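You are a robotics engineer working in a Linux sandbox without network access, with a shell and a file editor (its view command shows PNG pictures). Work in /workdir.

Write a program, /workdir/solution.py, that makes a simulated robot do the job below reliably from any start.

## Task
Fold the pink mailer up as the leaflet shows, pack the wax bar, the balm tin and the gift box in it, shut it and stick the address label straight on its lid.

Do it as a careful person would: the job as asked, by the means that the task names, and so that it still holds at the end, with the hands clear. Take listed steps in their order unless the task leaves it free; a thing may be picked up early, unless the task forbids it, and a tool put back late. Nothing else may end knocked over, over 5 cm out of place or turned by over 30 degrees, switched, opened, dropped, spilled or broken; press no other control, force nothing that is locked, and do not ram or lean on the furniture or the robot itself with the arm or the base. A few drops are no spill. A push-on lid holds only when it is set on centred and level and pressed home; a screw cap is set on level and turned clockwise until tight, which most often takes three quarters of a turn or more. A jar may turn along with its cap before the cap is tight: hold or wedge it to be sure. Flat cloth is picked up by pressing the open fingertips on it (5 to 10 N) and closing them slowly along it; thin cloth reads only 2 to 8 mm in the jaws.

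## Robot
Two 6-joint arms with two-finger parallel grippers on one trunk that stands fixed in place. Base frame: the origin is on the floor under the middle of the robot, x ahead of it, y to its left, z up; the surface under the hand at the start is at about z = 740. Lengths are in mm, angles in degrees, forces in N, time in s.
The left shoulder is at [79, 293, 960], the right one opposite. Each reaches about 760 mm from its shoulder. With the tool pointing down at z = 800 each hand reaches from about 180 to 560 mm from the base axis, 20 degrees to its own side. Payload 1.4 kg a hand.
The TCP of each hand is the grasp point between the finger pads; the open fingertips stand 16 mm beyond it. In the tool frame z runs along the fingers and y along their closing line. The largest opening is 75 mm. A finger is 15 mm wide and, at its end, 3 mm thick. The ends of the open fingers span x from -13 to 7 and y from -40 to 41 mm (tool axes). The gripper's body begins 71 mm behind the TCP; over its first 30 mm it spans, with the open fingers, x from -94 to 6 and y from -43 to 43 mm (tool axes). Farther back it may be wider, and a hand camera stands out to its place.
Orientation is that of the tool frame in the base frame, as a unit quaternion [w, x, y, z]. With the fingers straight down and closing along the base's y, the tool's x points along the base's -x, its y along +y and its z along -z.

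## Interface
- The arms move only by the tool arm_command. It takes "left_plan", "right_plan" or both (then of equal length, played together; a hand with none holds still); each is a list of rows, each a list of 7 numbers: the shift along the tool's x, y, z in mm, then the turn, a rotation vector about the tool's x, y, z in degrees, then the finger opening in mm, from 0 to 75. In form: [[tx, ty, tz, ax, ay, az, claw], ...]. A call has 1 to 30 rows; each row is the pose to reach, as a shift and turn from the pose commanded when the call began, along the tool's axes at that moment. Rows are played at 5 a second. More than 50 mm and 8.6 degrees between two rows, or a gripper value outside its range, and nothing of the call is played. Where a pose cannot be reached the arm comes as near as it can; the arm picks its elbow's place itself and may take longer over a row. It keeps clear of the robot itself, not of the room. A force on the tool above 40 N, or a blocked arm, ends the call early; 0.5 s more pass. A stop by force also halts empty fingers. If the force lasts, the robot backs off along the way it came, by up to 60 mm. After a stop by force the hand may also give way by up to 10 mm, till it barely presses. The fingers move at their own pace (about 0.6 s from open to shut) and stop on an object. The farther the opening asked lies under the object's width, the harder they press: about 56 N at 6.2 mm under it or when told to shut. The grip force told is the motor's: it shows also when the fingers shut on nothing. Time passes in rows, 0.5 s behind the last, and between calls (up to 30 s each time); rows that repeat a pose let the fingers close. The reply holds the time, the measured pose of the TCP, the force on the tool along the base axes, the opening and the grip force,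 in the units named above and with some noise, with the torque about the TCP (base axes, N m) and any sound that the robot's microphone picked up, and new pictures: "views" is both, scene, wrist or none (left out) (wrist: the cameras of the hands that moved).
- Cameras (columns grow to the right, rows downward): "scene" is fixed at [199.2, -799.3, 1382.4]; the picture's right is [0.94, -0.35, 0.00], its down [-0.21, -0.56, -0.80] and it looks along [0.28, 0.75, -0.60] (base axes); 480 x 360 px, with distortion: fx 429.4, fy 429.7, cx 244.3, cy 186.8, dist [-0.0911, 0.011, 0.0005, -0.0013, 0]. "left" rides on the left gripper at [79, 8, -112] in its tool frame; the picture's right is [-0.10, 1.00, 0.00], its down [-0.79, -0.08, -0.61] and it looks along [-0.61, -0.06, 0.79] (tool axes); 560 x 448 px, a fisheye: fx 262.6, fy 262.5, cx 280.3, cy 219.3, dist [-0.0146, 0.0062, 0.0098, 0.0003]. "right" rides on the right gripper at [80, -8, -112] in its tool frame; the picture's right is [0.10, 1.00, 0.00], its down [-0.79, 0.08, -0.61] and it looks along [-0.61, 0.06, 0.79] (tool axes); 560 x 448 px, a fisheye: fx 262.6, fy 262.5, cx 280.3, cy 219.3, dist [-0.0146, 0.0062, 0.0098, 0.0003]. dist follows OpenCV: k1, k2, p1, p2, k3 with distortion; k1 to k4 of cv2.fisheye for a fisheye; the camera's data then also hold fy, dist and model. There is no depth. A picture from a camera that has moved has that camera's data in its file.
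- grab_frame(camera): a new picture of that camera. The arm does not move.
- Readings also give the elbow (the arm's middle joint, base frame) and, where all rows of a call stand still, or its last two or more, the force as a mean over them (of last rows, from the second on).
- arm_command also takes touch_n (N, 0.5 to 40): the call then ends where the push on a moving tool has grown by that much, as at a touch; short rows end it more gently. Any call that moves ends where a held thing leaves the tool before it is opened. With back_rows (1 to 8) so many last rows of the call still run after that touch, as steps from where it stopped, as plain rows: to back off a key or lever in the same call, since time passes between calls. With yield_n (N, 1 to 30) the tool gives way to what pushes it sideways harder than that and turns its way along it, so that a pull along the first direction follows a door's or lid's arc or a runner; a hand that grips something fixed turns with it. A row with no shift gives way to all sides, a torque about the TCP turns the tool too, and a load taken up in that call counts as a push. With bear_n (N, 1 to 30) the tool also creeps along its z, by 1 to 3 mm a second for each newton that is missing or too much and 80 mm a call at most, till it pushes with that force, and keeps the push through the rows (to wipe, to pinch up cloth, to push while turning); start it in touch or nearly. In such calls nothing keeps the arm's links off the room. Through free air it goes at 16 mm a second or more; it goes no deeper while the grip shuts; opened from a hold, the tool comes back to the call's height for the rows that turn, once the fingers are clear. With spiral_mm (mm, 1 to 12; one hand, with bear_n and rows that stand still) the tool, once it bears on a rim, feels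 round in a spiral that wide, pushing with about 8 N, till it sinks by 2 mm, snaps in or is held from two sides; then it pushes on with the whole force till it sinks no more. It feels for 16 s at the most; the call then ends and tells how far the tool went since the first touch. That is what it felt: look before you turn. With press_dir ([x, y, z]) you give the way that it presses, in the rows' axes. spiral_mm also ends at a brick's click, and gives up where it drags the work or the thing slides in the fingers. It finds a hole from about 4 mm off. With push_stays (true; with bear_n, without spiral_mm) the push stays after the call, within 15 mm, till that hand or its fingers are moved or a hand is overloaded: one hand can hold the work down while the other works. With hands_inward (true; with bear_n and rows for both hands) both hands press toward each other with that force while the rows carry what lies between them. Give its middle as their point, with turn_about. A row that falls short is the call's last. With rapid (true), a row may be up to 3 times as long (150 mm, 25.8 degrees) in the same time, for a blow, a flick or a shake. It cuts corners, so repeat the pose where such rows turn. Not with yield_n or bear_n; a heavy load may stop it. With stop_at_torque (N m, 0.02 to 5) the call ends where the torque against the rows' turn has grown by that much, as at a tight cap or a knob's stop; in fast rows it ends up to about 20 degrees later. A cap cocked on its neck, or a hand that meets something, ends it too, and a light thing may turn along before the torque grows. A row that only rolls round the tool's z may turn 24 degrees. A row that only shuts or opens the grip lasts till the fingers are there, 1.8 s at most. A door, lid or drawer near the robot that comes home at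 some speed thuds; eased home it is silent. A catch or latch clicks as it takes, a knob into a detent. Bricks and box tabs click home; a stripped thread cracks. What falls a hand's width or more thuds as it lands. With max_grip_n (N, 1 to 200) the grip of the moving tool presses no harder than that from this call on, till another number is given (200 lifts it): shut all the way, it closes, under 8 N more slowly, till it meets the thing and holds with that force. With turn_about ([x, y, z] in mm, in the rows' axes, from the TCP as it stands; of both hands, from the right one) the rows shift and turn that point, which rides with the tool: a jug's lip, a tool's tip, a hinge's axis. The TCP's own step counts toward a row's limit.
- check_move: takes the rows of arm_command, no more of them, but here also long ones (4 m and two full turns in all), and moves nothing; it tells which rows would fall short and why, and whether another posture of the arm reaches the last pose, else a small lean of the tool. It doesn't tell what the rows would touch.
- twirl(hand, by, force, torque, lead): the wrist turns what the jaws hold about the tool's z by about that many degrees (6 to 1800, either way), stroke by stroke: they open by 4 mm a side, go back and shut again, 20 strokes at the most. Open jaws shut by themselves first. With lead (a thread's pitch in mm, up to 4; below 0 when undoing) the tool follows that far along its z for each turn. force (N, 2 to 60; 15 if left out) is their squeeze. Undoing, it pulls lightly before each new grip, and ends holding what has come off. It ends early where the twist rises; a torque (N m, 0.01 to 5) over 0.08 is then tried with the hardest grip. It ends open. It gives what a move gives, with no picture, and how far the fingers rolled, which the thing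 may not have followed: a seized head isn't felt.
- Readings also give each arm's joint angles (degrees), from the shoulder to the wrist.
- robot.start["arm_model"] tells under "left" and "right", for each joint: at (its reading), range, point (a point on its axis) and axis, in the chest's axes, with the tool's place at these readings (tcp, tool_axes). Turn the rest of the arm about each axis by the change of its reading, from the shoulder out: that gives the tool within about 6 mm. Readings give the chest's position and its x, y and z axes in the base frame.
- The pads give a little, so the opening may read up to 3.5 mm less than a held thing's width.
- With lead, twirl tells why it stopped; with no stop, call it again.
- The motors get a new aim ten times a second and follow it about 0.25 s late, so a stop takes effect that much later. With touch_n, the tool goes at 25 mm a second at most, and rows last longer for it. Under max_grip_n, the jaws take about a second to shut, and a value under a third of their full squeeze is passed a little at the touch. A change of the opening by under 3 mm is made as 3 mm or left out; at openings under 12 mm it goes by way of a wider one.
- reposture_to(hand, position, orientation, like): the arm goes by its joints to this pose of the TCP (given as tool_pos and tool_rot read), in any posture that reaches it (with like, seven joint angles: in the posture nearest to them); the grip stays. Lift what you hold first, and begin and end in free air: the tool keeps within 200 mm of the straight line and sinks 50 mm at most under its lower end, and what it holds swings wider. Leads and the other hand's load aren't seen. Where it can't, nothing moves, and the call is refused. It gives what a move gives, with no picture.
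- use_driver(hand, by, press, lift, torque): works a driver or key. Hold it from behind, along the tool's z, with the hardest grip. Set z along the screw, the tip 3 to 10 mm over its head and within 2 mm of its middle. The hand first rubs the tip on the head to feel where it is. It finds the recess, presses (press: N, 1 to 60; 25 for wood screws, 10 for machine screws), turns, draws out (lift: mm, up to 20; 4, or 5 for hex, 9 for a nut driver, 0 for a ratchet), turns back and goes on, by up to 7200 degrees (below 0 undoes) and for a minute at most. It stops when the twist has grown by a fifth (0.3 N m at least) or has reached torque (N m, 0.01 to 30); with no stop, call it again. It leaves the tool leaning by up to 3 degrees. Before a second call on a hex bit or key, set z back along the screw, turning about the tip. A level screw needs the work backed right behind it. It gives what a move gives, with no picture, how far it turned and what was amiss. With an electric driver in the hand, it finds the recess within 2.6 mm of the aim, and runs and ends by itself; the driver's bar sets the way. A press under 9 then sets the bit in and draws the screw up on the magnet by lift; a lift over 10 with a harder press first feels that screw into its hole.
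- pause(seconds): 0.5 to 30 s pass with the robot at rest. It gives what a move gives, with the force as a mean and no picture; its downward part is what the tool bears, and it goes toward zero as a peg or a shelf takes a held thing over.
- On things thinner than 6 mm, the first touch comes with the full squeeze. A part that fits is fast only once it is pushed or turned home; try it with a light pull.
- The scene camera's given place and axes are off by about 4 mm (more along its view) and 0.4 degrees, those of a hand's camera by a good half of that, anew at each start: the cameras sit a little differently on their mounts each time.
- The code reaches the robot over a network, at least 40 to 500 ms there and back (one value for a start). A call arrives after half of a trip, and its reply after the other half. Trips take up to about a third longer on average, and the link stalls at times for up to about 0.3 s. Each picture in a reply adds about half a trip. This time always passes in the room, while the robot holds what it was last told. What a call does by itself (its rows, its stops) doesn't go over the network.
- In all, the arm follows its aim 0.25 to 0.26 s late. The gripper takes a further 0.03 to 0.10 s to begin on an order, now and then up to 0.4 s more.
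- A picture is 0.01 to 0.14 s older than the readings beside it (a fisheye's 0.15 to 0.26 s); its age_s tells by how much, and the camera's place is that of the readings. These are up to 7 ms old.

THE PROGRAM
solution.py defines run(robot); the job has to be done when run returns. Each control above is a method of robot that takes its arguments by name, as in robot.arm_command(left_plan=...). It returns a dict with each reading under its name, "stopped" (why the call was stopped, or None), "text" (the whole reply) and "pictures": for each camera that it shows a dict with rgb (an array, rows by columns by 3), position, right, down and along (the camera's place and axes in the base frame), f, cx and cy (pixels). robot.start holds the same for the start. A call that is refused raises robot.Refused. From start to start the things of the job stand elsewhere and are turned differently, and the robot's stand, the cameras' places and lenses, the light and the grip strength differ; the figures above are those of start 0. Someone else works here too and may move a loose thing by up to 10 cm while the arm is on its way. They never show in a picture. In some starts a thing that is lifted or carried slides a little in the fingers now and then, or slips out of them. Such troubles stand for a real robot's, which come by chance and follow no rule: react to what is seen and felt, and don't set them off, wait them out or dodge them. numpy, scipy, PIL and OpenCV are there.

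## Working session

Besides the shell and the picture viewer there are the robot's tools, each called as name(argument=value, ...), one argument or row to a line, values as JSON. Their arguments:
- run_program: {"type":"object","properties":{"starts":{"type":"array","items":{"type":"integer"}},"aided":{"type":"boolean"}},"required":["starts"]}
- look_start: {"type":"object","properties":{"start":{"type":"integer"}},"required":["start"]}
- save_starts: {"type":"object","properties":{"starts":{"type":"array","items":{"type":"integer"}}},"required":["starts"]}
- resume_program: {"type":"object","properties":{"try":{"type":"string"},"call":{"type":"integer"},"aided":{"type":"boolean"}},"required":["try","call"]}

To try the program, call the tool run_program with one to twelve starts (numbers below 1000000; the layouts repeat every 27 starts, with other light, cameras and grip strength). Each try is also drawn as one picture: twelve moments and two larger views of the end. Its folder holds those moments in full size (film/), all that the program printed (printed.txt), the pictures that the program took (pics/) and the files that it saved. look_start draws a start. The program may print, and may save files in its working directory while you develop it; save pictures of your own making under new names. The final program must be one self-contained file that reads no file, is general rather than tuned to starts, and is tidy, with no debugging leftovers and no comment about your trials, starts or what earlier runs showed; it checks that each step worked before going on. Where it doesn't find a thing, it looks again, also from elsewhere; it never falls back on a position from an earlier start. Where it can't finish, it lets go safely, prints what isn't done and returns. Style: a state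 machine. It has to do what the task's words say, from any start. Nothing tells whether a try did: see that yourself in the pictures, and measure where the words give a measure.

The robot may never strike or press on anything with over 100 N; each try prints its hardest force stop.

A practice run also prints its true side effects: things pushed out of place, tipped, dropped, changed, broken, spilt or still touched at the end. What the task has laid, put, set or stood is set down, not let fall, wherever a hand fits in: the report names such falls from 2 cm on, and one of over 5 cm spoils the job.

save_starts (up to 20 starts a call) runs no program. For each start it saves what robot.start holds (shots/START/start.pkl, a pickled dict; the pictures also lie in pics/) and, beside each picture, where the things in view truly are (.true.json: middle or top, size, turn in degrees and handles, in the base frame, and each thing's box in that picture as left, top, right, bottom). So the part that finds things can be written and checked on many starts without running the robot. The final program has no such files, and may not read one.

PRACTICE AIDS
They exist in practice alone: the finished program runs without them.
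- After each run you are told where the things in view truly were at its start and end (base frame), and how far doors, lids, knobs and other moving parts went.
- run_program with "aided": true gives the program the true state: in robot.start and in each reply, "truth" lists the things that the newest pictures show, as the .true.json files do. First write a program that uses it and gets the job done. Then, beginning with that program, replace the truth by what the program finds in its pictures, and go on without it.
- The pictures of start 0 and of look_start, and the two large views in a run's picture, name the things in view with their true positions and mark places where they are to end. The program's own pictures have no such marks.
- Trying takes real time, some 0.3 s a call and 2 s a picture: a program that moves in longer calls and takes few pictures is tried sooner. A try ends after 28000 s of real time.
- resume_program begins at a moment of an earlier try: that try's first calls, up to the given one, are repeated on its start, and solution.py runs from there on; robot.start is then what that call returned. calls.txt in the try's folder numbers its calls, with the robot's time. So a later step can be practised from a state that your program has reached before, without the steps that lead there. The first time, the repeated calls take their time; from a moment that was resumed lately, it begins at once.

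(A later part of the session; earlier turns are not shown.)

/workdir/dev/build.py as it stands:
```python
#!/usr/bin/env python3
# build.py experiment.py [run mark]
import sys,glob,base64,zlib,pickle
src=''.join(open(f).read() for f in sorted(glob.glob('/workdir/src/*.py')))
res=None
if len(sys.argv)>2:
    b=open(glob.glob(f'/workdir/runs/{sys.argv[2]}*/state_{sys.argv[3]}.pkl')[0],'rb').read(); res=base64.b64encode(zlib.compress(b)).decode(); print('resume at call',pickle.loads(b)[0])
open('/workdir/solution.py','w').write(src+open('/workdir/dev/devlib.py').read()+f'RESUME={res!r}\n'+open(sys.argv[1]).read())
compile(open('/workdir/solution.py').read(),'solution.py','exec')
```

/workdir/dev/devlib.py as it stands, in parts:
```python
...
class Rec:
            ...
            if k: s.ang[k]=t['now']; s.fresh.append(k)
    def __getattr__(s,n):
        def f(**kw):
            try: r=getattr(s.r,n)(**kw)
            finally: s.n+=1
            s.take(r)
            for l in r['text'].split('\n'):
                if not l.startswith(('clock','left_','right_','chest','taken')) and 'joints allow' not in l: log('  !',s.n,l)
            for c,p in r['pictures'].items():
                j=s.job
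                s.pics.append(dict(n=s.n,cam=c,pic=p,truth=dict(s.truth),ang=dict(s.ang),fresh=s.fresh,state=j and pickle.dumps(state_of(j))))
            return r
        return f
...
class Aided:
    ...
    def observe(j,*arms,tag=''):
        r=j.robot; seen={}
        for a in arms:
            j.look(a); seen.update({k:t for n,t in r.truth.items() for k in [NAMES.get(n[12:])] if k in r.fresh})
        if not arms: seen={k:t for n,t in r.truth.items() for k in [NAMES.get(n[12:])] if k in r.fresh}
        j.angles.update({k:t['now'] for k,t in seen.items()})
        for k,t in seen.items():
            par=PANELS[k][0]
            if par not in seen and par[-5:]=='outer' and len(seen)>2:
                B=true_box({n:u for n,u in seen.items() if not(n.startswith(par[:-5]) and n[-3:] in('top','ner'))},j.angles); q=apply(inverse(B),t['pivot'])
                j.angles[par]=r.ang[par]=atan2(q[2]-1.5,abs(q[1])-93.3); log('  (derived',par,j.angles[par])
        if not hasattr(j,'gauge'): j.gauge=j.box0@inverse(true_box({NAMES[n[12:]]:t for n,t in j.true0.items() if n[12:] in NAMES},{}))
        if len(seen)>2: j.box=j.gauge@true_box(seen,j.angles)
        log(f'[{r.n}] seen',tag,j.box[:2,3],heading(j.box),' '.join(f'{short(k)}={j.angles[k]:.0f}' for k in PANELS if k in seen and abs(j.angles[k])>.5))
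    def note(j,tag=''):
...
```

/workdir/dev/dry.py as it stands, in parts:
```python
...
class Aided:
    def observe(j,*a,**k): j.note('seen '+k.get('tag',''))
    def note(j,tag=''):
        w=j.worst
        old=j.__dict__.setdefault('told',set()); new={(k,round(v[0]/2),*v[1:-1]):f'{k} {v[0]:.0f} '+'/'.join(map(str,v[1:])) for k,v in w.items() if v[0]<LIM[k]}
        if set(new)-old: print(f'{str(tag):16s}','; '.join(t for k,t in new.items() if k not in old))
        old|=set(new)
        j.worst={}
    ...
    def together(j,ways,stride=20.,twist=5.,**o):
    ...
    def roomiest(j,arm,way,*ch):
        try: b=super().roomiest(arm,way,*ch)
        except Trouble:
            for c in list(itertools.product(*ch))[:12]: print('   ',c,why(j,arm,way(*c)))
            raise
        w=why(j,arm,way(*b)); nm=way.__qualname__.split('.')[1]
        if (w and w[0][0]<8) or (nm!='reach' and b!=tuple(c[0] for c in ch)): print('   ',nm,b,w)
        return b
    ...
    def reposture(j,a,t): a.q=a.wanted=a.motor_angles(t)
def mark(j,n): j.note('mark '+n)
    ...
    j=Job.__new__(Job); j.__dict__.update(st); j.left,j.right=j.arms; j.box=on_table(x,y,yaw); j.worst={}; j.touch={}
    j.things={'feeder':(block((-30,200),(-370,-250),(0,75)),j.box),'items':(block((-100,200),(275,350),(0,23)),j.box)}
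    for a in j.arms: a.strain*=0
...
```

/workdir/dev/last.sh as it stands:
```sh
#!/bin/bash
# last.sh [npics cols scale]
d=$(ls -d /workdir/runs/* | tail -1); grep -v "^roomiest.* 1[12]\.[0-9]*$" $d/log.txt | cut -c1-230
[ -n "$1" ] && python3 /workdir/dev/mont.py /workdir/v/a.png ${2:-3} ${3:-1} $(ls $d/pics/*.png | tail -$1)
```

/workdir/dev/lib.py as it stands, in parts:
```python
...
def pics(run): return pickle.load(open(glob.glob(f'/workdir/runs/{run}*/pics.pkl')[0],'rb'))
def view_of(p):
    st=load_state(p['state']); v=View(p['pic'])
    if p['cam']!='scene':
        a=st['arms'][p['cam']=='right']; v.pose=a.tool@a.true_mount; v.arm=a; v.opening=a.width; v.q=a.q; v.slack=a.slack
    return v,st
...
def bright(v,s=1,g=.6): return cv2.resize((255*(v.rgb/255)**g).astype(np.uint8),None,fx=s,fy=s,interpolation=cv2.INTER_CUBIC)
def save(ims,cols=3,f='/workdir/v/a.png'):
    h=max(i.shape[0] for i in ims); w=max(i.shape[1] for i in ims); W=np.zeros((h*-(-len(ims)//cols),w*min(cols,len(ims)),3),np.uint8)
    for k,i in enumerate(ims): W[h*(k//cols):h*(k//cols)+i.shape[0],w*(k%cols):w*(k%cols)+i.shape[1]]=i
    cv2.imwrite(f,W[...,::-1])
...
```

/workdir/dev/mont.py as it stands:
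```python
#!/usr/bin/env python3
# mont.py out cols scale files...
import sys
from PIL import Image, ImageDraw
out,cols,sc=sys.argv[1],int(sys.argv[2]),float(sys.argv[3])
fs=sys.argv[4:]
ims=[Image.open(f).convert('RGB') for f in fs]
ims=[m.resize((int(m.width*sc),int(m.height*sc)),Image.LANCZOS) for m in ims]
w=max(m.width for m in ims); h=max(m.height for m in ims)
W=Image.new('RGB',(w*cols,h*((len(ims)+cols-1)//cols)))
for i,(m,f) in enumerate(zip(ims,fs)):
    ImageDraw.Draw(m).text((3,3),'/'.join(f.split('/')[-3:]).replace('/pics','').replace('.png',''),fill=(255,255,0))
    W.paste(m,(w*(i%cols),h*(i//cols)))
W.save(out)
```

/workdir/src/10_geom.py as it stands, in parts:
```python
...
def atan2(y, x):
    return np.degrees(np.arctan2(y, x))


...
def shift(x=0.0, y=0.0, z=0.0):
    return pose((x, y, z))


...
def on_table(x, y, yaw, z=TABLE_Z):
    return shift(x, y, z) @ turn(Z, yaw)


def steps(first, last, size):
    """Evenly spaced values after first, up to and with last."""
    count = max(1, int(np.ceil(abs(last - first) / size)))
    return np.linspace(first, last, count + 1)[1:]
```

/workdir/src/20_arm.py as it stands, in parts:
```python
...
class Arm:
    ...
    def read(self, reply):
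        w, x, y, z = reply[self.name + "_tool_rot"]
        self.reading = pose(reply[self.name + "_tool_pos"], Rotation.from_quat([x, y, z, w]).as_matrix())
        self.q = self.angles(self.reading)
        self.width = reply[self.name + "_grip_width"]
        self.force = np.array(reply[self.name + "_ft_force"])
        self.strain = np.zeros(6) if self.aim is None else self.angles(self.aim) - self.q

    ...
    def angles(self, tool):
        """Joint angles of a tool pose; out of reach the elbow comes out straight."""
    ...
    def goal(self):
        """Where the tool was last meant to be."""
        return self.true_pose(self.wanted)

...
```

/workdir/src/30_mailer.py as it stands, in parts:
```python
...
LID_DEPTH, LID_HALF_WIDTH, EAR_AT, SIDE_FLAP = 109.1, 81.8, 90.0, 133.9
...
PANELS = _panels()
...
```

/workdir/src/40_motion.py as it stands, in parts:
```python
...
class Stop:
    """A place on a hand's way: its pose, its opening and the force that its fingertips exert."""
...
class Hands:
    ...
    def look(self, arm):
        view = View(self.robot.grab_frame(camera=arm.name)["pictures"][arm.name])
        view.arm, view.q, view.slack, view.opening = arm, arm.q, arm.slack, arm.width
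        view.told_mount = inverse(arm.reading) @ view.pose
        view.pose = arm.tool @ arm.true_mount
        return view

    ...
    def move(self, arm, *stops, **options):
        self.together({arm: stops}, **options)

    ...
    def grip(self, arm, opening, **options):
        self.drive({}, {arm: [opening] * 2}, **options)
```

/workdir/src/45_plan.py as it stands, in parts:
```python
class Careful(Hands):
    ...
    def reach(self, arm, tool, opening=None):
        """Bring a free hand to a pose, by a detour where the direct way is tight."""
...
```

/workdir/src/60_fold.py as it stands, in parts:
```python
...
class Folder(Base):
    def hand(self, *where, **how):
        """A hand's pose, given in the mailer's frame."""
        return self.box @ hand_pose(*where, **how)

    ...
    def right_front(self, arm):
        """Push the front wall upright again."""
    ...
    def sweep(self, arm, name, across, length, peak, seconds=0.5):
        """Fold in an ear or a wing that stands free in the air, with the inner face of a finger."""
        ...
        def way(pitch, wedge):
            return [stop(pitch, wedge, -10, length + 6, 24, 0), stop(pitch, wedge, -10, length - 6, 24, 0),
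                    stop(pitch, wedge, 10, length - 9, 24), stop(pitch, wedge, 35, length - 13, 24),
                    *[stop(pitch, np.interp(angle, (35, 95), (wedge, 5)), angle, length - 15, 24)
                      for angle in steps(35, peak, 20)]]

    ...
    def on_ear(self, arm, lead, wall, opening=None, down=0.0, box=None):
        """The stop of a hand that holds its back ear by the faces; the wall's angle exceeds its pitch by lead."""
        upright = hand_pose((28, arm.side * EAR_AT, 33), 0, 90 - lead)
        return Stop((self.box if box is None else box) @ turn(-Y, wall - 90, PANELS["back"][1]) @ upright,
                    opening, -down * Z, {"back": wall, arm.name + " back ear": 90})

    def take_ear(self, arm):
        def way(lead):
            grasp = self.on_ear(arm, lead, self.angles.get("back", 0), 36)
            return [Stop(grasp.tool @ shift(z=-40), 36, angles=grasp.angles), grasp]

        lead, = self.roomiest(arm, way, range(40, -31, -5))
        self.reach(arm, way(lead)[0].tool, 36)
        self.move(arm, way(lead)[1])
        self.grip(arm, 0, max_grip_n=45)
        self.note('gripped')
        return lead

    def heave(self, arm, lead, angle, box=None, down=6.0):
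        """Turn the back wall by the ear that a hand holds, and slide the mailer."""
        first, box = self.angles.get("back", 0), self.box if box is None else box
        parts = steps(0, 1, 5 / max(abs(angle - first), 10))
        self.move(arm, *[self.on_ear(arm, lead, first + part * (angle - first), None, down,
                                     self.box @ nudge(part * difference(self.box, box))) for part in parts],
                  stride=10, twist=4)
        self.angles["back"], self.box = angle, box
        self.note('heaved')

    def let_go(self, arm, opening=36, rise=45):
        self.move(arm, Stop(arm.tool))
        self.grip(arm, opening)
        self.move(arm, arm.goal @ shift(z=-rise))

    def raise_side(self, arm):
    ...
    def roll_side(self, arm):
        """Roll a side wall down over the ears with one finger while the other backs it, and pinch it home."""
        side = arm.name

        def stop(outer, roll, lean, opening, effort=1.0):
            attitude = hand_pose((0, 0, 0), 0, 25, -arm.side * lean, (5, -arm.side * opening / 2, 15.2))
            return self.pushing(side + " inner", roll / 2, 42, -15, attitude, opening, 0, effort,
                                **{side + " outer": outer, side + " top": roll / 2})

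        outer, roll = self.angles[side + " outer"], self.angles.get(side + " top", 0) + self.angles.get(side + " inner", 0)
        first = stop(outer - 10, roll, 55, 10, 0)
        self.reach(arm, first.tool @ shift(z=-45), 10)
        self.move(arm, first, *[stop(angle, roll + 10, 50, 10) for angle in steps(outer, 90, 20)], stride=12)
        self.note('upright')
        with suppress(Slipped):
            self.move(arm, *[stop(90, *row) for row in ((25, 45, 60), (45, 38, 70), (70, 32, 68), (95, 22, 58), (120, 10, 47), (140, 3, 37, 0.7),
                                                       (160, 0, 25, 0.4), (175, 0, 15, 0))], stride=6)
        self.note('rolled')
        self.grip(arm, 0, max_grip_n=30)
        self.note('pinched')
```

```bash
cd /workdir && python3 - <<'E'
s=open('src/60_fold.py').read()
a=s.index("    def heave(self"); b=s.index("    def let_go")
s=s[:a]+'''    def heave(self, arm, angle):
        """Turn the back wall by the ear that a hand holds."""
        self.move(arm, *[self.on_ear(arm, arm.lead, wall, None, 7) for wall in steps(self.angles.get("back", 0), angle, 5)],
                  twist=4)
        self.angles["back"] = angle
        self.note('heaved')

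    def carry(self, target):
        """Move the mailer by both back ears."""
        def stop(arm, box, rise, down=0):
            return self.on_ear(arm, arm.lead, self.angles["back"], None, down, shift(z=rise) @ box)

        self.together({arm: [stop(arm, self.box, 5), stop(arm, target, 5), stop(arm, target, 0, 6)] for arm in self.arms},
                      stride=10, twist=2)
        self.box = target
        self.note('carried')

    def clamp_ears(self, arm):
        """Take the ends of both ears of a side, and draw them down to the floor: both walls stand upright."""
        def stop(y, z, down=0):
            return Stop(self.hand((10, arm.side * y, z), 0, 42), None, -down * Z,
                        {f"{arm.name} {wall} ear": 90 for wall in ("front", "back")})

        self.reach(arm, stop(93, 85).tool @ shift(z=-20), 34)
        self.move(arm, stop(93, 22), stride=12)
        self.move(arm, Stop(stop(EAR_AT, 22).tool, 14))
        self.grip(arm, 0, max_grip_n=10)
        self.note('light')
        self.move(arm, stop(EAR_AT, 20, 14), stop(EAR_AT, 12, 14), stride=2)
        self.note('down')
        self.grip(arm, 0, max_grip_n=45)
        self.move(arm, Stop(arm.tool, push=-10 * Z))
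        self.angles.update(front=91, back=91)
        self.note('clamped')

'''+s[b:]
s=s.replace('''        lead, = self.roomiest(arm, way, range(40, -31, -5))
        self.reach(arm, way(lead)[0].tool, 36)
        self.move(arm, way(lead)[1])''','''        arm.lead, = self.roomiest(arm, way, range(40, -31, -5))
        self.reach(arm, way(arm.lead)[0].tool, 36)
        self.move(arm, way(arm.lead)[1])''').replace("        return lead\n","")
s=s.replace("        self.note('pinched')\n","        self.angles.update({f'{side} {part}': 90 for part in ('outer', 'top', 'inner')})\n        self.note('pinched')\n")
open('src/60_fold.py','w').write(s)
E
cat > exp/e10.py <<'E'
class Job(Aided,Folder): pass
def experiment(j):
    L,R=j.arms
    if DRY:
        j.angles={'front':72,'right front ear':72,'right back ear':72}; j.reposture(L,j.hand((-20,170,110),-70,20)); j.reposture(R,j.hand((77,-93,33),0,20))
    j.move(R,R.goal@shift(z=-40))
    j.take_ear(R); j.heave(R,25); j.observe(L)
    j.sweep(L,'left front ear',-85,51.7,135,6)
    j.sweep(L,'left back ear',85,51.7,135,6)
    j.heave(R,min(R.lead+54,50)); j.observe(L); mark(j,'ears')
    j.raise_side(L); j.observe(L)
    j.take_ear(L); j.carry(on_table(410,j.box[1,3]+50,0)); j.let_go(R); j.observe(R,L); mark(j,'over')
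    j.raise_side(R); j.heave(L,min(L.lead+54,88)); j.observe(R); mark(j,'sides')
    j.clamp_ears(R); j.let_go(L); j.observe(L,R); mark(j,'clamped')
    j.roll_side(L); j.observe(L); mark(j,'left')
    j.let_go(R); j.observe(R); j.roll_side(R); j.observe(R); mark(j,'right')
    j.let_go(R); j.let_go(L); j.observe(L,R)
E
python3 dev/dry.py exp/e10.py 400 -30 0 425 -135 0 400 10 0; python3 dev/build.py exp/e10.py 025 ear
```

```text
===== 400.0 -30.0 0.0
    take_ear (0,) []
heaved           card 1 camera/front/r/4
under            room 5 finger 1/items/l/1; finger -2 tip 1/left inner/l/2
carried          card -4 camera/front/r/2; finger -1 tip -1/left outer/l/2
seen             finger -2 tip -1/right back ear/r/0
under            room -4 finger -1/feeder/r/2; finger -2 tip -1/right inner/r/2
light            finger -1 tip -1/right outer/r/0
down             card 2 plate/right front ear/r/1
clamped          finger -2 finger -1/right front ear/r/0
seen             card 1 plate/front/r/0
rolled           finger -4 finger 1/left front ear/l/7
seen             finger -2 finger 1/left front ear/l/0
upright          room 4 plate/feeder/r/0; card 6 knuckles/lid/l/swing
rolled           card 6 knuckles/lid/r/4
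seen             finger -6 finger -1/right outer/r/0
===== 425.0 -135.0 0.0
    take_ear (0,) []
    sweep (30, 40) []
swept            room 6 finger 1/items/l/swing
heaved           card 1 camera/front/r/4
under            finger -2 tip 1/left inner/l/2
    take_ear (30,) []
carried          card 5 camera/front/r/0; finger -2 tip 1/left outer/l/2
seen             finger -2 tip -1/right back ear/r/0
under            room -4 finger -1/feeder/r/2; finger -2 tip -1/right inner/r/2
light            finger -1 tip -1/right outer/r/0
down             card 2 plate/right front ear/r/1
clamped          finger -2 finger -1/right front ear/r/0
seen             card 1 plate/front/r/0
rolled           finger -4 finger 1/left front ear/l/7
seen             finger -2 finger 1/left front ear/l/0
upright          room 5 knuckles/feeder/r/0; card 6 knuckles/lid/l/swing
rolled           card 6 knuckles/lid/r/4
seen             finger -6 finger -1/right outer/r/0
===== 400.0 10.0 0.0
    take_ear (0,) []
heaved           card 1 camera/front/r/4
under            room 5 finger 1/items/l/1; finger -2 tip 1/left inner/l/2
carried          card -4 camera/front/r/2; finger -1 tip -1/left outer/l/2
seen             finger -2 tip -1/right back ear/r/0
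under            room -4 finger -1/feeder/r/2; finger -2 tip -1/right inner/r/2
light            finger -1 tip -1/right outer/r/0
down             card 2 plate/right front ear/r/1
clamped          finger -2 finger -1/right front ear/r/0
seen             card 1 plate/front/r/0
rolled           finger -4 finger 1/left front ear/l/7
seen             finger -2 finger 1/left front ear/l/0
upright          room 4 plate/feeder/r/0; card 6 knuckles/lid/l/swing
rolled           card 6 knuckles/lid/r/4
seen             finger -6 finger -1/right outer/r/0
resume at call 83
```

```bash
cd /workdir && sed -i 's/arm.side \* y, z), 0, 42)/arm.side * y, z), 0, 38)/' src/60_fold.py && sed -i 's/min(R.lead+54,50)/min(R.lead+46,50)/' exp/e10.py && python3 dev/build.py exp/e10.py 025 ear
```

```text
resume at call 83
```

resume_program(
  try="025_start13",
  call=83,
  aided=true,
)

```text
start 13: the program ran to its end; ended at 446 s after 88 calls; force stops 0; side effects: order box right inner is still touched; order box left inner is still touched; picture: runs/032_start13/film.png
truly, at the start (base frame, mm): pink mailer middle [380.0, -39.0, 741.0], turned -100.0 degrees; wax bar middle [434.0, 320.0, 753.0], turned -90.0 degrees; pink mailer inside top [384.0, -39.0, 743.0], turned -100.0 degrees; balm tin middle [346.0, 315.0, 753.0], turned -79.0 degrees; gift box middle [522.0, 325.0, 753.0], turned -83.0 degrees; address label middle [439.0, -390.0, 815.0], turned -100.0 degrees; pink mailer left inner wall middle [415.0, 155.0, 741.0], turned to 0.0 degrees (shut 90.0, open 0.0); pink mailer left wall top middle [409.0, 121.0, 741.0], turned to 0.0 degrees (shut 90.0, open 0.0); pink mailer left front ear middle [315.0, 90.0, 741.0], turned to -0.0 degrees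 (shut 90.0, open 0.0); order tray middle [434.0, 320.0, 744.0], turned -87.0 degrees; pink mailer left outer wall middle [403.0, 85.0, 741.0], turned to -0.0 degrees (shut 90.0, open 0.0); label feeder middle [476.0, -396.0, 777.0], turned -100.0 degrees; pink mailer left back ear middle [487.0, 59.0, 741.0], turned to 0.0 degrees (shut 90.0, open 0.0); pink mailer right inner wall middle [345.0, -233.0, 741.0], turned to 0.0 degrees (shut 90.0, open 0.0); pink mailer front wall middle [293.0, -23.0, 741.0], turned to 0.0 degrees (shut 90.0, open 0.0); pink mailer right wall top middle [351.0, -198.0, 741.0], turned to 0.0 degrees (shut 90.0, open 0.0)
truly, at the end (base frame, mm): pink mailer middle [394.0, -1.0, 741.0], turned -89.0 degrees; wax bar middle [434.0, 320.0, 753.0], turned -90.0 degrees; pink mailer inside top [398.0, -1.0, 743.0], turned -89.0 degrees; balm tin middle [346.0, 315.0, 753.0], turned -79.0 degrees; gift box middle [522.0, 325.0, 753.0], turned -83.0 degrees; address label middle [439.0, -390.0, 815.0], turned -100.0 degrees; pink mailer left inner wall middle [392.0, 98.0, 813.0], turned to 74.6 degrees (shut 90.0, open 0.0); pink mailer right inner wall middle [396.0, -98.0, 812.0], turned to 73.2 degrees (shut 90.0, open 0.0); pink mailer right front ear middle [358.0, -96.0, 777.0], turned to 80.5 degrees (shut 90.0, open 0.0); pink mailer left wall top middle [392.0, 129.0, 799.0], turned to 30.1 degrees (shut 90.0, open 0.0); pink mailer left front ear middle [355.0, 91.0, 777.0], turned to 83.5 degrees (shut 90.0, open 0.0); pink mailer right wall top middle [397.0, -129.0, 800.0], turned to 34.1 degrees (shut 90.0, open 0.0); pink mailer left outer wall middle [392.0, 110.0, 769.0], turned to 56.4 degrees (shut 90.0, open 0.0);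 pink mailer right outer wall middle [397.0, -112.0, 769.0], turned to 57.5 degrees (shut 90.0, open 0.0); pink mailer left back ear middle [445.0, 97.0, 781.0], turned to 73.5 degrees (shut 90.0, open 0.0); pink mailer right back ear middle [449.0, -96.0, 781.0], turned to 74.7 degrees (shut 90.0, open 0.0)
truly, parts that move: pink mailer left inner wall turns from 90 (shut) to 0 (open) degrees: 0 at the start, 0 to 123.4 on the way, 74.6 at the end; pink mailer left wall top turns from 90 (shut) to 0 (open) degrees: 0 at the start, 0 to 46.7 on the way, 30.1 at the end; pink mailer left front ear turns from 90 (shut) to 0 (open) degrees: -0 at the start, -0.7 to 141.9 on the way, 83.5 at the end; pink mailer left outer wall turns from 90 (shut) to 0 (open) degrees: -0 at the start, -0 to 90.3 on the way, 56.4 at the end; pink mailer left back ear turns from 90 (shut) to 0 (open) degrees: 0 at the start, 0 to 125.8 on the way, 73.5 at the end; pink mailer right inner wall turns from 90 (shut) to 0 (open) degrees: 0 at the start, 0 to 114.4 on the way, 73.2 at the end; pink mailer front wall turns from 90 (shut) to 0 (open) degrees: 0 at the start, 0 to 75.2 on the way, 75.2 at the end; pink mailer right wall top turns from 90 (shut) to 0 (open) degrees: 0 at the start, 0 to 47.5 on the way, 34.1 at the end
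```

```bash
cd /workdir && dev/last.sh 6 3 0.9
```

```text
    take_ear (0,) []
[87] gripped [398.0, -37.0, 742.0] -3.0 0 RFE=72 RBE=91 | l (-20,172,109) (0,2,-1) F(1,-1,0) w74 r (88,-91,27) (0,-1,-3) F(1,0,5) w2
[88] heaved [391.0, -37.0, 741.0] -3.0 0 back=23 | r (67,-92,37) (-6,-2,-3) F(3,2,6) w2
  (derived left outer 0.44
[89] seen  [392.7 -33. ] -3.1 back=23 LFE=-1 RFE=72 RBE=90
[93] swept [390.0, -37.0, 741.0] -3.0 0 front=71 LFE=142 | l (-35,48,40) (-2,-5,0) F(0,2,0) w24
[94] insisted  |
[96] left front ear LFE=84 | l (-46,92,87) (0,-1,-1) F(0,0,-2) w40
    sweep (10, 50) []
[100] swept [389.0, -41.0, 741.0] -3.0 0 LBE=126 | l (67,59,33) (2,6,-4) F(-3,3,0) w24 r (75,-92,37) (-6,-6,-4) F(2,0,5) w2
[101] insisted  |
[103] left back ear LBE=73 | l (56,99,93) (0,-1,2) F(0,0,-1) w40
[104] heaved [378.0, -40.0, 741.0] -4.0 0 back=43 | r (50,-92,42) (-8,-2,-2) F(0,-1,7) w2
[105] seen  [379.5 -36.5] -3.4 back=43 LFE=83 LBE=73 RFE=72 RBE=90
== mark ears 105 t 275.1
[108] edge [378.0, -43.0, 742.0] -3.0 0  | l (-11,196,5) (-1,-1,1) F(-1,4,0) w60 r (64,-90,42) (-8,-5,-2) F(0,0,8) w2
[109] under [376.0, -46.0, 741.0] -2.0 0 LO=3 LT=2 LI=1 RBE=92 | l (-6,195,23) (-5,-5,1) F(0,3,-1) w60
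[110] half up [372.0, -48.0, 746.0] 1.0 2 LO=44 LT=6 LI=4 RBE=96 RO=2 | l (-4,134,100) (2,0,1) F(0,2,-1) w50
[111] side up [371.0, -49.0, 745.0] 1.0 2 LFE=89 LBE=89 LO=89 | l (-7,63,118) (-2,-1,0) F(-2,2,0) w59
[112] left outer [373.0, -48.0, 741.0] -1.0 0 LT=1 LI=1 RBE=93 RO=1 | l (-5,208,116) (0,0,-1) F(0,-1,-1) w59
  (derived left outer 41.94
[113] seen  [374.9 -44. ] -0.39 back=43 LT=1 LI=1 RFE=72 RBE=93 RO=1
[118] gripped [373.0, -47.0, 741.0] -1.0 0 LO=42 | l (59,89,43) (-1,-1,-1) F(-1,0,1) w2
[119] carried [399.0, 2.0, 741.0] 0.0 0 back=41 RBE=90 | l (51,88,43) (-9,-2,-1) F(4,-2,13) w2 r (56,-88,42) (-4,2,-2) F(0,0,9) w2
[124] seen  [400.4   5.5] 0.16 back=41 LFE=83 LBE=89 LO=41 LT=1 LI=1 RFE=72 RBE=73
== mark over 124 t 324.6
[127] edge LFE=83 | r (-10,-198,4) (1,-1,1) F(-1,-4,3) w60
[128] under [398.0, 4.0, 742.0] -1.0 0 RO=3 RT=1 | r (-5,-198,22) (-3,3,0) F(0,-3,0) w60
[129] half up [390.0, 11.0, 753.0] -6.0 7 LBE=98 RBE=73 RO=33 RT=4 RI=3 | l (61,91,43) (-9,0,0) F(1,-1,12) w2 r (-7,-134,101) (-1,1,1) F(0,-1,-1) w50
[130] side up [389.0, 12.0, 754.0] -7.0 7 RFE=87 RBE=85 RO=84 RT=3 RI=1 | r (-1,-64,122) (5,0,4) F(0,-2,1) w59
[131] right outer [398.0, 6.0, 742.0] -1.0 0 LBE=90 LO=40 RT=1 | r (-5,-208,115) (0,0,-1) F(0,0,-2) w59
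[132] heaved [396.0, 5.0, 741.0] 1.0 0 back=87 | l (28,92,33) (-1,2,-1) F(0,1,8) w2
  (derived right outer 20.38
[133] seen  [397.5   8.6] 1.36 front=71 back=87 LFE=83 LBE=89 LO=40 LT=1 LI=1 RT=1 RI=1
== mark sides 133 t 356.5
[137] light RFE=88 RBE=89 RO=29 | r (9,-90,22) (-1,0,0) F(-2,-1,0) w2
[138] down [397.0, 5.0, 741.0] 0.0 0  | r (7,-88,9) (-3,2,-3) F(1,-1,16) w3
[140] clamped  | r (7,-89,9) (1,-1,0) F(0,-2,9) w2
[145] seen  [396.3   8.6] 0.26 LFE=83 LBE=85 LO=40 LT=1 LI=1 RFE=89 RBE=89 RO=29 RT=1
== mark clamped 145 t 379.2
[149] upright LFE=90 LO=90 LT=7 LI=6 | l (-11,89,113) (-1,-1,1) F(0,2,1) w10
[150] rolled LT=36 LI=113 | l (-10,82,45) (0,-7,18) F(-3,2,14) w23
[151] pinched  |
[152] seen  [396.2   8.4] 0.31 LFE=89 LBE=90 LO=90 LT=35 LI=113 RFE=89 RBE=89 RO=29 RT=1 RI=1
== mark left 152 t 403.7
[156] seen  [403.2   5.6] -0.28 front=72 LFE=89 LBE=90 LO=90 LT=34 LI=112 RFE=75 RBE=73 RO=29 RT=1
[160] upright [400.0, 2.0, 741.0] -1.0 0 front=75 LT=37 LI=114 RFE=90 RO=90 RT=7 RI=6 | l (-13,83,46) (5,-8,18) F(-3,1,8) w22 r (-10,-88,114) (0,2,2) F(-1,-2,0) w10
[161] rolled LT=40 RT=48 RI=111 | l (-13,85,46) (6,-7,19) F(-3,1,7) w19 r (-10,-86,43) (0,3,16) F(-4,-2,11) w18
[162] pinched LT=41 LI=115 RI=112 |
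[163] seen  [403.9   5.6] -0.64 LFE=89 LBE=89 LO=90 LT=42 LI=115 RFE=89 RBE=89 RO=90 RT=47 RI=112
== mark right 163 t 432.3
[171] seen  [400.4   2.9] 1.3 LFE=84 LBE=74 LO=56 LT=30 LI=75 RFE=80 RBE=75 RO=58 RT=34 RI=73
== mark end 171 t 444.6
real 383.16 cpu 7.59 pics 13
```

```bash
cd /workdir && cat > dev/t12.py <<'E'
exec(open('/workdir/dev/lib.py').read())
P=pics('032')
ims=[]
for p in P:
    t=p['truth']
    o=[]
    for k in('left front ear','right front ear','left back ear','right back ear'):
        if k in p['fresh']:
            a=t['pink mailer '+k]['axis']; o.append((k,round(float(atan2(abs(a[2]),np.hypot(a[0],a[1]))))))
    print(p['n'],p['cam'],o)
    if p['n']>=133: ims.append(bright(view_of(p)[0],.9,.8))
save(ims[:6])
E
python3 dev/t12.py
```

```text
89 left [('left front ear', 72), ('right front ear', 72), ('right back ear', 23)]
105 left [('left front ear', 71), ('right front ear', 71), ('left back ear', 43), ('right back ear', 43)]
113 left [('right front ear', 71), ('right back ear', 43)]
123 right [('left front ear', 71), ('right front ear', 71), ('left back ear', 41), ('right back ear', 41)]
124 left [('left front ear', 71), ('right front ear', 71), ('left back ear', 41), ('right back ear', 41)]
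133 right [('left front ear', 71), ('left back ear', 87)]
144 left [('left front ear', 71), ('right front ear', 71), ('left back ear', 89), ('right back ear', 89)]
145 right [('left front ear', 71), ('right front ear', 71), ('left back ear', 89), ('right back ear', 89)]
152 left [('left front ear', 71), ('right front ear', 71), ('left back ear', 89), ('right back ear', 89)]
156 right [('left front ear', 72), ('right front ear', 72), ('left back ear', 76), ('right back ear', 76)]
163 right [('left front ear', 77), ('right front ear', 77), ('left back ear', 78), ('right back ear', 78)]
170 left [('left front ear', 79), ('right front ear', 79), ('left back ear', 59), ('right back ear', 59)]
171 right [('left front ear', 79), ('right front ear', 79), ('left back ear', 59), ('right back ear', 59)]
```

View /workdir/v/a.png

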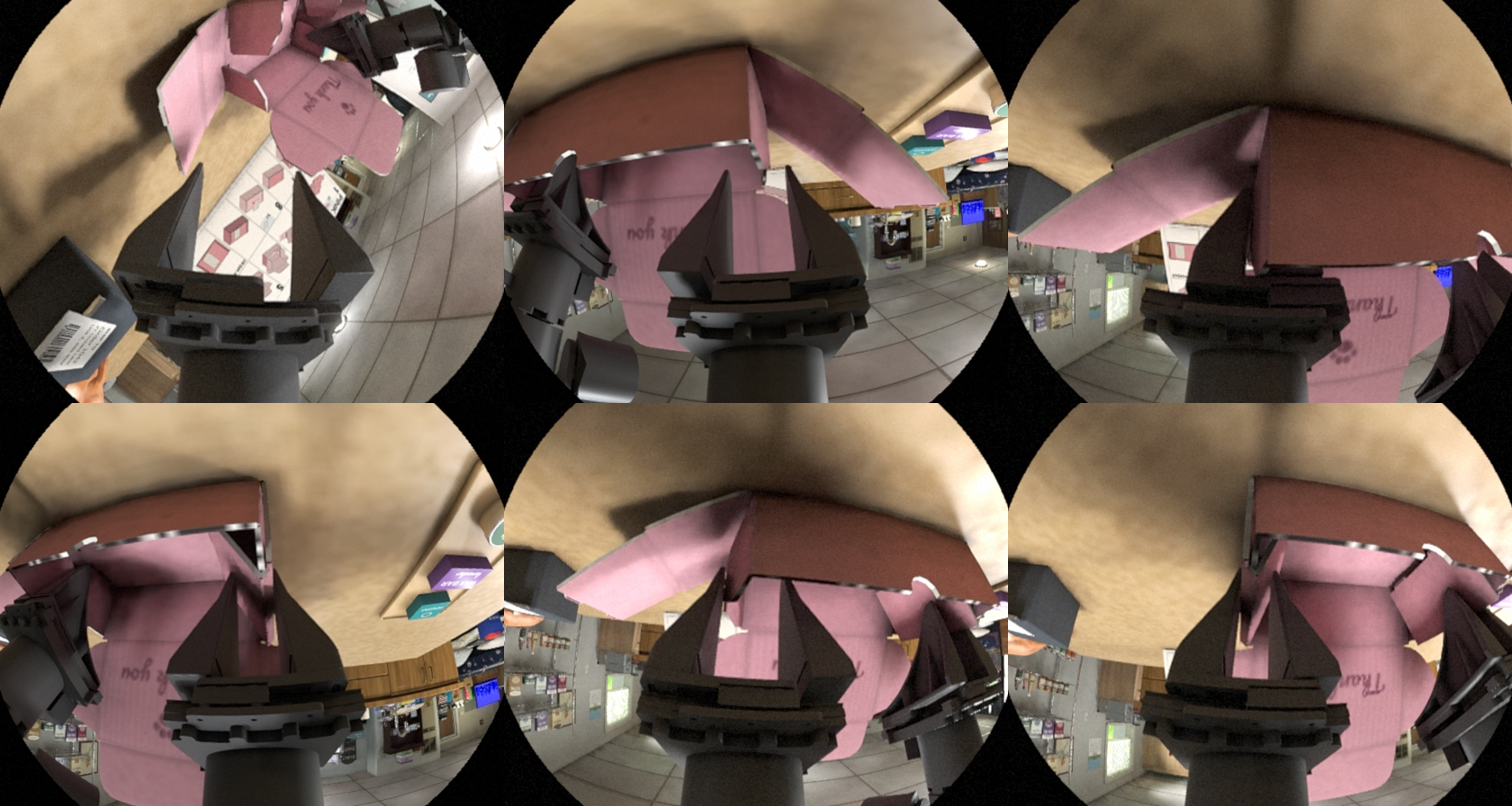

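```bash
cd /workdir && python3 - <<'E'
s=open('src/60_fold.py').read()
s=s.replace("self.hand((10, arm.side * y, z), 0, 38)","self.hand((2, arm.side * y, z), 0, 29)")
s=s.replace("self.reach(arm, stop(93, 85).tool @ shift(z=-20), 34)","self.reach(arm, stop(93, 22).tool @ shift(z=-65), 34)")
open('src/60_fold.py','w').write(s)
d=open('dev/devlib.py').read()
d=d.replace("""    def __getattr__(s,n):""","""        for w in('front','back'):
            for k in [k for k in s.fresh if k.endswith(w+' ear')][:1]:
                if w not in s.fresh:
                    a=np.array(s.truth['pink mailer '+k]['axis'])*(1 if k[0]=='l' else -1); s.ang[w]=float(atan2(abs(a[2]),np.sign(a[0])*np.hypot(a[0],a[1]))); s.fresh.append(w); s.truth.pop(f'pink mailer {w} wall',0)
    def __getattr__(s,n):""")
d=d.replace("        for k,t in seen.items():\n            par=","        j.angles.update({k:r.ang[k] for k in('front','back')})\n        for k,t in seen.items():\n            par=")
d=d.replace("for k in PANELS if k in seen and abs","for k in PANELS if (k in seen or k in('front','back')) and abs")
open('dev/devlib.py','w').write(d)
E
cat > exp/e11.py <<'E'
class Job(Aided,Folder): pass
def experiment(j):
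    L,R=j.arms
    if DRY:
        j.angles={'front':72,'back':87,'left outer':40,'right outer':25,**{f'{a} {b} ear':80 for a in('left','right') for b in('front','back')}}; j.reposture(R,j.hand((-5,-208,115),0,25,60)); j.reposture(L,j.on_ear(L,40,87).tool); L.opening=2
    j.right_front(R); j.angles['front']=83; j.observe(R)
    j.clamp_ears(R); j.let_go(L); j.observe(L,R); mark(j,'clamped')
    j.roll_side(L); j.observe(L); mark(j,'left')
    j.let_go(R); j.observe(R); j.roll_side(R); j.observe(R); mark(j,'right')
    j.let_go(R); j.let_go(L); j.observe(L,R)
E
python3 dev/dry.py exp/e11.py 397 8 1; python3 dev/build.py exp/e11.py 032 sides
```

```text
===== 397.0 8.0 1.0
pushed           finger -3 tip 1/left back ear/l/swing
seen             card 3 knuckles/right wing/r/0; finger -3 tip 1/left back ear/l/0
upright          finger -2 finger -1/right front ear/r/swing
rolled           finger -3 tip 1/left front ear/l/6
seen             finger -4 finger 1/left front ear/l/0
    (0, 0, 0) [(-12, 'finger -1', 'feeder', 12), (-12, 'tip -1', 'feeder', 13), (-11, 'knuckles', 'feeder', 11)]
    (0, 0, 80) [(-17, 'finger -1', 'feeder', 12), (-11, 'tip -1', 'feeder', 20), (-9, 'knuckles', 'feeder', 21)]
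    (0, 60, 0) [(-11, 'knuckles', 'feeder', 14), (-9, 'tip -1', 'feeder', 21), (-4, 'camera', 'platform', 19)]
    (0, 60, 80) [(-11, 'knuckles', 'feeder', 27), (-9, 'tip -1', 'feeder', 28), (-6, 'finger -1', 'feeder', 27)]
    (60, 0, 0) [(-9, 'tip -1', 'feeder', 19), (-8, 'knuckles', 'feeder', 19), (9, 'knuckles', 'tuck', 3)]
    (60, 0, 80) [(-9, 'tip -1', 'feeder', 24), (-8, 'knuckles', 'feeder', 24), (6, 'plate', 'feeder', 22)]
    (60, 60, 0) [(-9, 'tip -1', 'feeder', 26), (-8, 'knuckles', 'feeder', 26), (7, 'tip -1', 'right front ear', 0)]
    (60, 60, 80) [(-9, 'tip -1', 'feeder', 31), (-8, 'knuckles', 'feeder', 31), (4, 'finger -1', 'feeder', 29)]
    (130, 0, 0) [(-9, 'tip -1', 'feeder', 23), (-8, 'knuckles', 'feeder', 23)]
    (130, 0, 80) [(-9, 'tip -1', 'feeder', 27), (-8, 'knuckles', 'feeder', 27), (3, 'plate', 'feeder', 26)]
    (130, 60, 0) [(-9, 'tip -1', 'feeder', 29), (-8, 'knuckles', 'feeder', 29), (11, 'plate', 'feeder', 28)]
    (130, 60, 80) [(-9, 'tip -1', 'feeder', 33), (-8, 'knuckles', 'feeder', 33)]
there is no room for the right hand
resume at call 133
```

```bash
cd /workdir && sed -i 's/(-370,-250)/(-440,-320)/' dev/dry.py && python3 dev/dry.py exp/e11.py 397 8 1 | tail -4
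```

```text
    (130, 0, 80) [(-8, 'knuckles', 'feeder', 27), (1, 'finger -1', 'feeder', 27), (2, 'plate', 'feeder', 26)]
    (130, 60, 0) [(-8, 'knuckles', 'feeder', 29), (1, 'finger -1', 'feeder', 29), (10, 'plate', 'feeder', 28)]
    (130, 60, 80) [(-8, 'knuckles', 'feeder', 33), (1, 'finger -1', 'feeder', 33)]
there is no room for the right hand
```

resume_program(
  try="032_start13",
  call=133,
  aided=true,
)

```text
start 13: the program ran to its end; ended at 465 s after 46 calls; force stops 0; side effects: order box right inner is still touched; order box left side is still touched; order box left inner is still touched; picture: runs/033_start13/film.png
truly, at the start (base frame, mm): pink mailer middle [380.0, -39.0, 741.0], turned -100.0 degrees; wax bar middle [434.0, 320.0, 753.0], turned -90.0 degrees; pink mailer inside top [384.0, -39.0, 743.0], turned -100.0 degrees; balm tin middle [346.0, 315.0, 753.0], turned -79.0 degrees; gift box middle [522.0, 325.0, 753.0], turned -83.0 degrees; address label middle [439.0, -390.0, 815.0], turned -100.0 degrees; pink mailer left inner wall middle [415.0, 155.0, 741.0], turned to 0.0 degrees (shut 90.0, open 0.0); pink mailer left wall top middle [409.0, 121.0, 741.0], turned to 0.0 degrees (shut 90.0, open 0.0); pink mailer left front ear middle [315.0, 90.0, 741.0], turned to -0.0 degrees (shut 90.0, open 0.0); order tray middle [434.0, 320.0, 744.0], turned -87.0 degrees; pink mailer left outer wall middle [403.0, 85.0, 741.0], turned to -0.0 degrees (shut 90.0, open 0.0); label feeder middle [476.0, -396.0, 777.0], turned -100.0 degrees; pink mailer left back ear middle [487.0, 59.0, 741.0], turned to 0.0 degrees (shut 90.0, open 0.0); pink mailer right inner wall middle [345.0, -233.0, 741.0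], turned to 0.0 degrees (shut 90.0, open 0.0); pink mailer front wall middle [293.0, -23.0, 741.0], turned to 0.0 degrees (shut 90.0, open 0.0); pink mailer right wall top middle [351.0, -198.0, 741.0], turned to 0.0 degrees (shut 90.0, open 0.0)
truly, at the end (base frame, mm): pink mailer middle [390.0, 17.0, 747.0], turned -85.0 degrees; wax bar middle [434.0, 320.0, 753.0], turned -90.0 degrees; pink mailer inside top [394.0, 17.0, 749.0], turned -85.0 degrees; balm tin middle [346.0, 315.0, 753.0], turned -79.0 degrees; gift box middle [522.0, 325.0, 753.0], turned -83.0 degrees; address label middle [439.0, -390.0, 815.0], turned -100.0 degrees; pink mailer left wall top middle [382.0, 108.0, 821.0], turned to 43.3 degrees (shut 90.0, open 0.0); pink mailer left inner wall middle [385.0, 78.0, 808.0], turned to 76.7 degrees (shut 90.0, open 0.0); pink mailer right inner wall middle [399.0, -81.0, 809.0], turned to 69.8 degrees (shut 90.0, open 0.0); pink mailer left front ear middle [347.0, 102.0, 787.0], turned to 88.7 degrees (shut 90.0, open 0.0); pink mailer left outer wall middle [382.0, 110.0, 786.0], turned to 85.5 degrees (shut 90.0, open 0.0); pink mailer right wall top middle [402.0, -113.0, 798.0], turned to 41.3 degrees (shut 90.0, open 0.0); pink mailer right front ear middle [364.0, -81.0, 775.0], turned to 83.4 degrees (shut 90.0, open 0.0); pink mailer right outer wall middle [401.0, -94.0, 768.0], turned to 58.6 degrees (shut 90.0, open 0.0); pink mailer left back ear middle [423.0, 109.0, 790.0], turned to 88.0 degrees (shut 90.0, open 0.0); pink mailer right back ear middle [440.0, -76.0, 778.0], turned to 78.3 degrees (shut 90.0, open 0.0)
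truly, parts that move: pink mailer left inner wall turns from 90 (shut) to 0 (open) degrees: 0 at the start, 0 to 112.4 on the way, 76.7 at the end; pink mailer left wall top turns from 90 (shut) to 0 (open) degrees: 0 at the start, 0 to 70.7 on the way, 43.3 at the end; pink mailer left front ear turns from 90 (shut) to 0 (open) degrees: -0 at the start, -0.7 to 141.9 on the way, 88.7 at the end; pink mailer left outer wall turns from 90 (shut) to 0 (open) degrees: -0 at the start, -0 to 90.3 on the way, 85.5 at the end; pink mailer left back ear turns from 90 (shut) to 0 (open) degrees: 0 at the start, 0 to 125.8 on the way, 88 at the end; pink mailer right inner wall turns from 90 (shut) to 0 (open) degrees: 0 at the start, 0 to 111.2 on the way, 69.8 at the end; pink mailer front wall turns from 90 (shut) to 0 (open) degrees: 0 at the start, 0 to 91.4 on the way, 91.1 at the end; pink mailer right wall top turns from 90 (shut) to 0 (open) degrees: 0 at the start, 0 to 68.8 on the way, 41.3 at the end
```

```bash
cd /workdir && dev/last.sh 6 3 0.9
```

```text
[137] pushed [399.0, 4.0, 741.0] 3.0 0 front=87 back=87 LFE=83 LBE=88 LO=40 LT=1 LI=1 RFE=72 RO=20 | l (33,88,33) (-1,2,-1) F(0,0,7) w2 r (-58,-51,49) (2,-1,1) F(-3,-1,1) w0
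[138] front front=83 | r (-84,-50,75) (0,0,-1) F(-1,0,-1) w0
[139] seen  [400.5   7.2] 2.79 front=83 back=87 LFE=83 LBE=88 LO=40 LT=1 LI=1 RFE=72
[145] light [399.0, 3.0, 741.0] 3.0 0 RFE=88 RBE=88 RO=29 RT=1 | r (2,-91,22) (0,-1,0) F(-2,-1,1) w3
[146] down [399.0, 4.0, 741.0] 2.0 0 front=90 LFE=86 RFE=90 RBE=90 | r (4,-88,14) (2,2,2) F(-1,1,17) w3
[148] clamped front=91 LFE=87 | r (5,-88,12) (0,0,0) F(-1,0,7) w2
[153] seen  [400.9   7.4] 2.39 front=91 back=88 LFE=87 LBE=82 LO=39 LT=1 LI=1 RFE=90 RBE=90 RO=29 RT=1
== mark clamped 153 t 400.7
[157] upright [399.0, 4.0, 742.0] 2.0 0 LFE=90 LO=90 LT=7 LI=6 RI=1 | l (-12,89,112) (-1,-1,0) F(-2,1,1) w10
[158] rolled [399.0, 3.0, 741.0] 2.0 0 LBE=90 LT=71 LI=104 | l (-9,87,31) (2,-2,4) F(1,-1,2) w13
[159] pinched LT=69 LI=111 | l (-9,89,31) (2,0,4) F(1,-2,4) w9
[160] seen  [400.8   6.3] 2.35 front=91 back=87 LFE=90 LBE=90 LO=90 LT=69 LI=111 RFE=90 RBE=90 RO=29 RT=1 RI=1
== mark left 160 t 425.1
[164] seen  [400.9   5.6] 2.3 front=91 back=82 LFE=90 LBE=90 LO=90 LT=69 LI=111 RFE=86 RBE=73 RO=28 RT=1
[168] upright [399.0, 2.0, 742.0] 2.0 0 back=82 RO=90 RT=7 RI=6 | r (-12,-89,112) (-2,1,0) F(-1,-2,1) w10
[169] rolled [400.0, 2.0, 741.0] 2.0 0 LT=68 RT=69 RI=105 | r (-9,-88,32) (1,1,5) F(-1,1,2) w13
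[170] pinched [400.0, 3.0, 741.0] 2.0 0 RI=111 | r (-9,-89,32) (1,-1,5) F(0,0,0) w9
[171] seen  [401.4   6.4] 2.08 front=91 back=83 LFE=90 LBE=90 LO=90 LT=68 LI=112 RFE=90 RBE=90 RO=90 RT=69 RI=111
== mark right 171 t 453.5
[179] seen  [392.1  18.2] 5.39 front=82 back=74 LFE=89 LBE=88 LO=86 LT=43 LI=77 RFE=83 RBE=78 RO=59 RT=41 RI=70
== mark end 179 t 464.1
real 209.1 cpu 4.41 pics 8
```

```bash
cd /workdir && cat > exp/e11.py <<'E'
class Job(Aided,Folder): pass
def experiment(j):
    L,R=j.arms
    if DRY:
        j.angles={k:90 for k in PANELS if k not in('lid','tuck','left wing','right wing')}
        for a in j.arms: j.reposture(a,j.hand((-9,a.side*90,31),0,25)); a.opening=9
    def st(a,x,z,p,down=0): return Stop(j.hand((x,a.side*90,z),0,p),None,-down*Z,{a.name+k:90 for k in(' top',' inner',' outer',' front ear',' back ear')})
    j.grip(L,20); j.move(L,st(L,-5,48,28)); j.grip(L,0,max_grip_n=10); j.note('light')
    j.move(L,st(L,-5,46,28,14),st(L,-5,35,28,14),stride=2); j.note('slid')
    j.move(L,st(L,-5,20,28,14),stride=2); j.note('slid')
    j.move(L,Stop(L.tool)); j.grip(L,0,max_grip_n=30); j.note('hard')
    j.grip(R,14); j.move(R,st(R,22,28,50)); j.grip(R,0,max_grip_n=6); j.note('R light')
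    for z,f in((20,8),(15,12),(12,20),(12,28)):
        j.move(R,st(R,22,z,50,f),stride=2); j.look(L); j.note(z)
    j.move(R,Stop(R.tool)); j.grip(R,40); j.observe(L,R); j.grip(R,0,max_grip_n=30); j.grip(L,40); j.observe(L)
E
python3 dev/dry.py exp/e11.py 401 6 2; python3 dev/build.py exp/e11.py 033 right
```

```text
===== 401.0 6.0 2.0
light            card 7 knuckles/right wing/r/0; finger -1 tip 1/right inner/r/0
hard             finger -5 finger -1/left inner/l/0
R light          card 4 plate/right top/r/0
resume at call 171Traceback (most recent call last):
  File "/workdir/dev/dry.py", line 58, in <module>
    try: experiment(j); j.note('end')
         ~~~~~~~~~~^^^
  File "<string>", line 14, in experiment
  File "<string>", line 725, in look
AttributeError: 'Job' object has no attribute 'robot'
```

resume_program(
  try="033_start13",
  call=171,
  aided=true,
)

```text
start 13: the program ran to its end; ended at 493 s after 25 calls; force stops 0; side effects: order box right side is still touched; order box right inner is still touched; order box left inner is still touched; picture: runs/034_start13/film.png
truly, at the start (base frame, mm): pink mailer middle [380.0, -39.0, 741.0], turned -100.0 degrees; wax bar middle [434.0, 320.0, 753.0], turned -90.0 degrees; pink mailer inside top [384.0, -39.0, 743.0], turned -100.0 degrees; balm tin middle [346.0, 315.0, 753.0], turned -79.0 degrees; gift box middle [522.0, 325.0, 753.0], turned -83.0 degrees; address label middle [439.0, -390.0, 815.0], turned -100.0 degrees; pink mailer left inner wall middle [415.0, 155.0, 741.0], turned to 0.0 degrees (shut 90.0, open 0.0); pink mailer left wall top middle [409.0, 121.0, 741.0], turned to 0.0 degrees (shut 90.0, open 0.0); pink mailer left front ear middle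 [315.0, 90.0, 741.0], turned to -0.0 degrees (shut 90.0, open 0.0); order tray middle [434.0, 320.0, 744.0], turned -87.0 degrees; pink mailer left outer wall middle [403.0, 85.0, 741.0], turned to -0.0 degrees (shut 90.0, open 0.0); label feeder middle [476.0, -396.0, 777.0], turned -100.0 degrees; pink mailer left back ear middle [487.0, 59.0, 741.0], turned to 0.0 degrees (shut 90.0, open 0.0); pink mailer right inner wall middle [345.0, -233.0, 741.0], turned to 0.0 degrees (shut 90.0, open 0.0); pink mailer front wall middle [293.0, -23.0, 741.0], turned to 0.0 degrees (shut 90.0, open 0.0); pink mailer right wall top middle [351.0, -198.0, 741.0], turned to 0.0 degrees (shut 90.0, open 0.0)
truly, at the end (base frame, mm): pink mailer middle [408.0, 8.0, 742.0], turned -86.0 degrees; wax bar middle [434.0, 320.0, 753.0], turned -90.0 degrees; balm tin middle [346.0, 315.0, 753.0], turned -79.0 degrees; gift box middle [522.0, 325.0, 753.0], turned -83.0 degrees; address label middle [439.0, -390.0, 815.0], turned -100.0 degrees; pink mailer right outer wall middle [415.0, -85.0, 775.0], turned to 90.3 degrees (shut 90.0, open 0.0); pink mailer right inner wall middle [414.0, -79.0, 779.0], turned to 118.6 degrees (shut 90.0, open 0.0); pink mailer left inner wall middle [402.0, 82.0, 783.0], turned to 96.6 degrees (shut 90.0, open 0.0); pink mailer left front ear middle [369.0, 95.0, 773.0], turned to 89.4 degrees (shut 90.0, open 0.0); pink mailer left outer wall middle [401.0, 102.0, 774.0], turned to 88.3 degrees (shut 90.0, open 0.0); pink mailer left wall top middle [401.0, 100.0, 809.0], turned to 55.4 degrees (shut 90.0, open 0.0); pink mailer right front ear middle [383.0, -84.0, 774.0], turned to 89.9 degrees (shut 90.0, open 0.0); pink mailer right wall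 top middle [415.0, -82.0, 809.0], turned to 61.1 degrees (shut 90.0, open 0.0); pink mailer right back ear middle [451.0, -79.0, 777.0], turned to 89.9 degrees (shut 90.0, open 0.0); pink mailer front wall middle [351.0, 4.0, 774.0], turned to 88.4 degrees (shut 90.0, open 0.0); pink mailer back wall middle [469.0, 12.0, 775.0], turned to 81.8 degrees (shut 90.0, open 0.0)
truly, parts that move: pink mailer left inner wall turns from 90 (shut) to 0 (open) degrees: 0 at the start, 0 to 116.8 on the way, 96.6 at the end; pink mailer left wall top turns from 90 (shut) to 0 (open) degrees: 0 at the start, 0 to 70.7 on the way, 55.4 at the end; pink mailer left front ear turns from 90 (shut) to 0 (open) degrees: -0 at the start, -0 to 90 on the way, 89.4 at the end; pink mailer left outer wall turns from 90 (shut) to 0 (open) degrees: -0 at the start, -0 to 90.4 on the way, 88.3 at the end; pink mailer left back ear turns from 90 (shut) to 0 (open) degrees: 0 at the start, 0 to 90 on the way, 89.8 at the end; pink mailer right inner wall turns from 90 (shut) to 0 (open) degrees: 0 at the start, 0 to 118.6 on the way, 118.6 at the end; pink mailer front wall turns from 90 (shut) to 0 (open) degrees: 0 at the start, 0 to 91.4 on the way, 88.4 at the end; pink mailer right wall top turns from 90 (shut) to 0 (open) degrees: 0 at the start, 0 to 69 on the way, 61.1 at the end
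```

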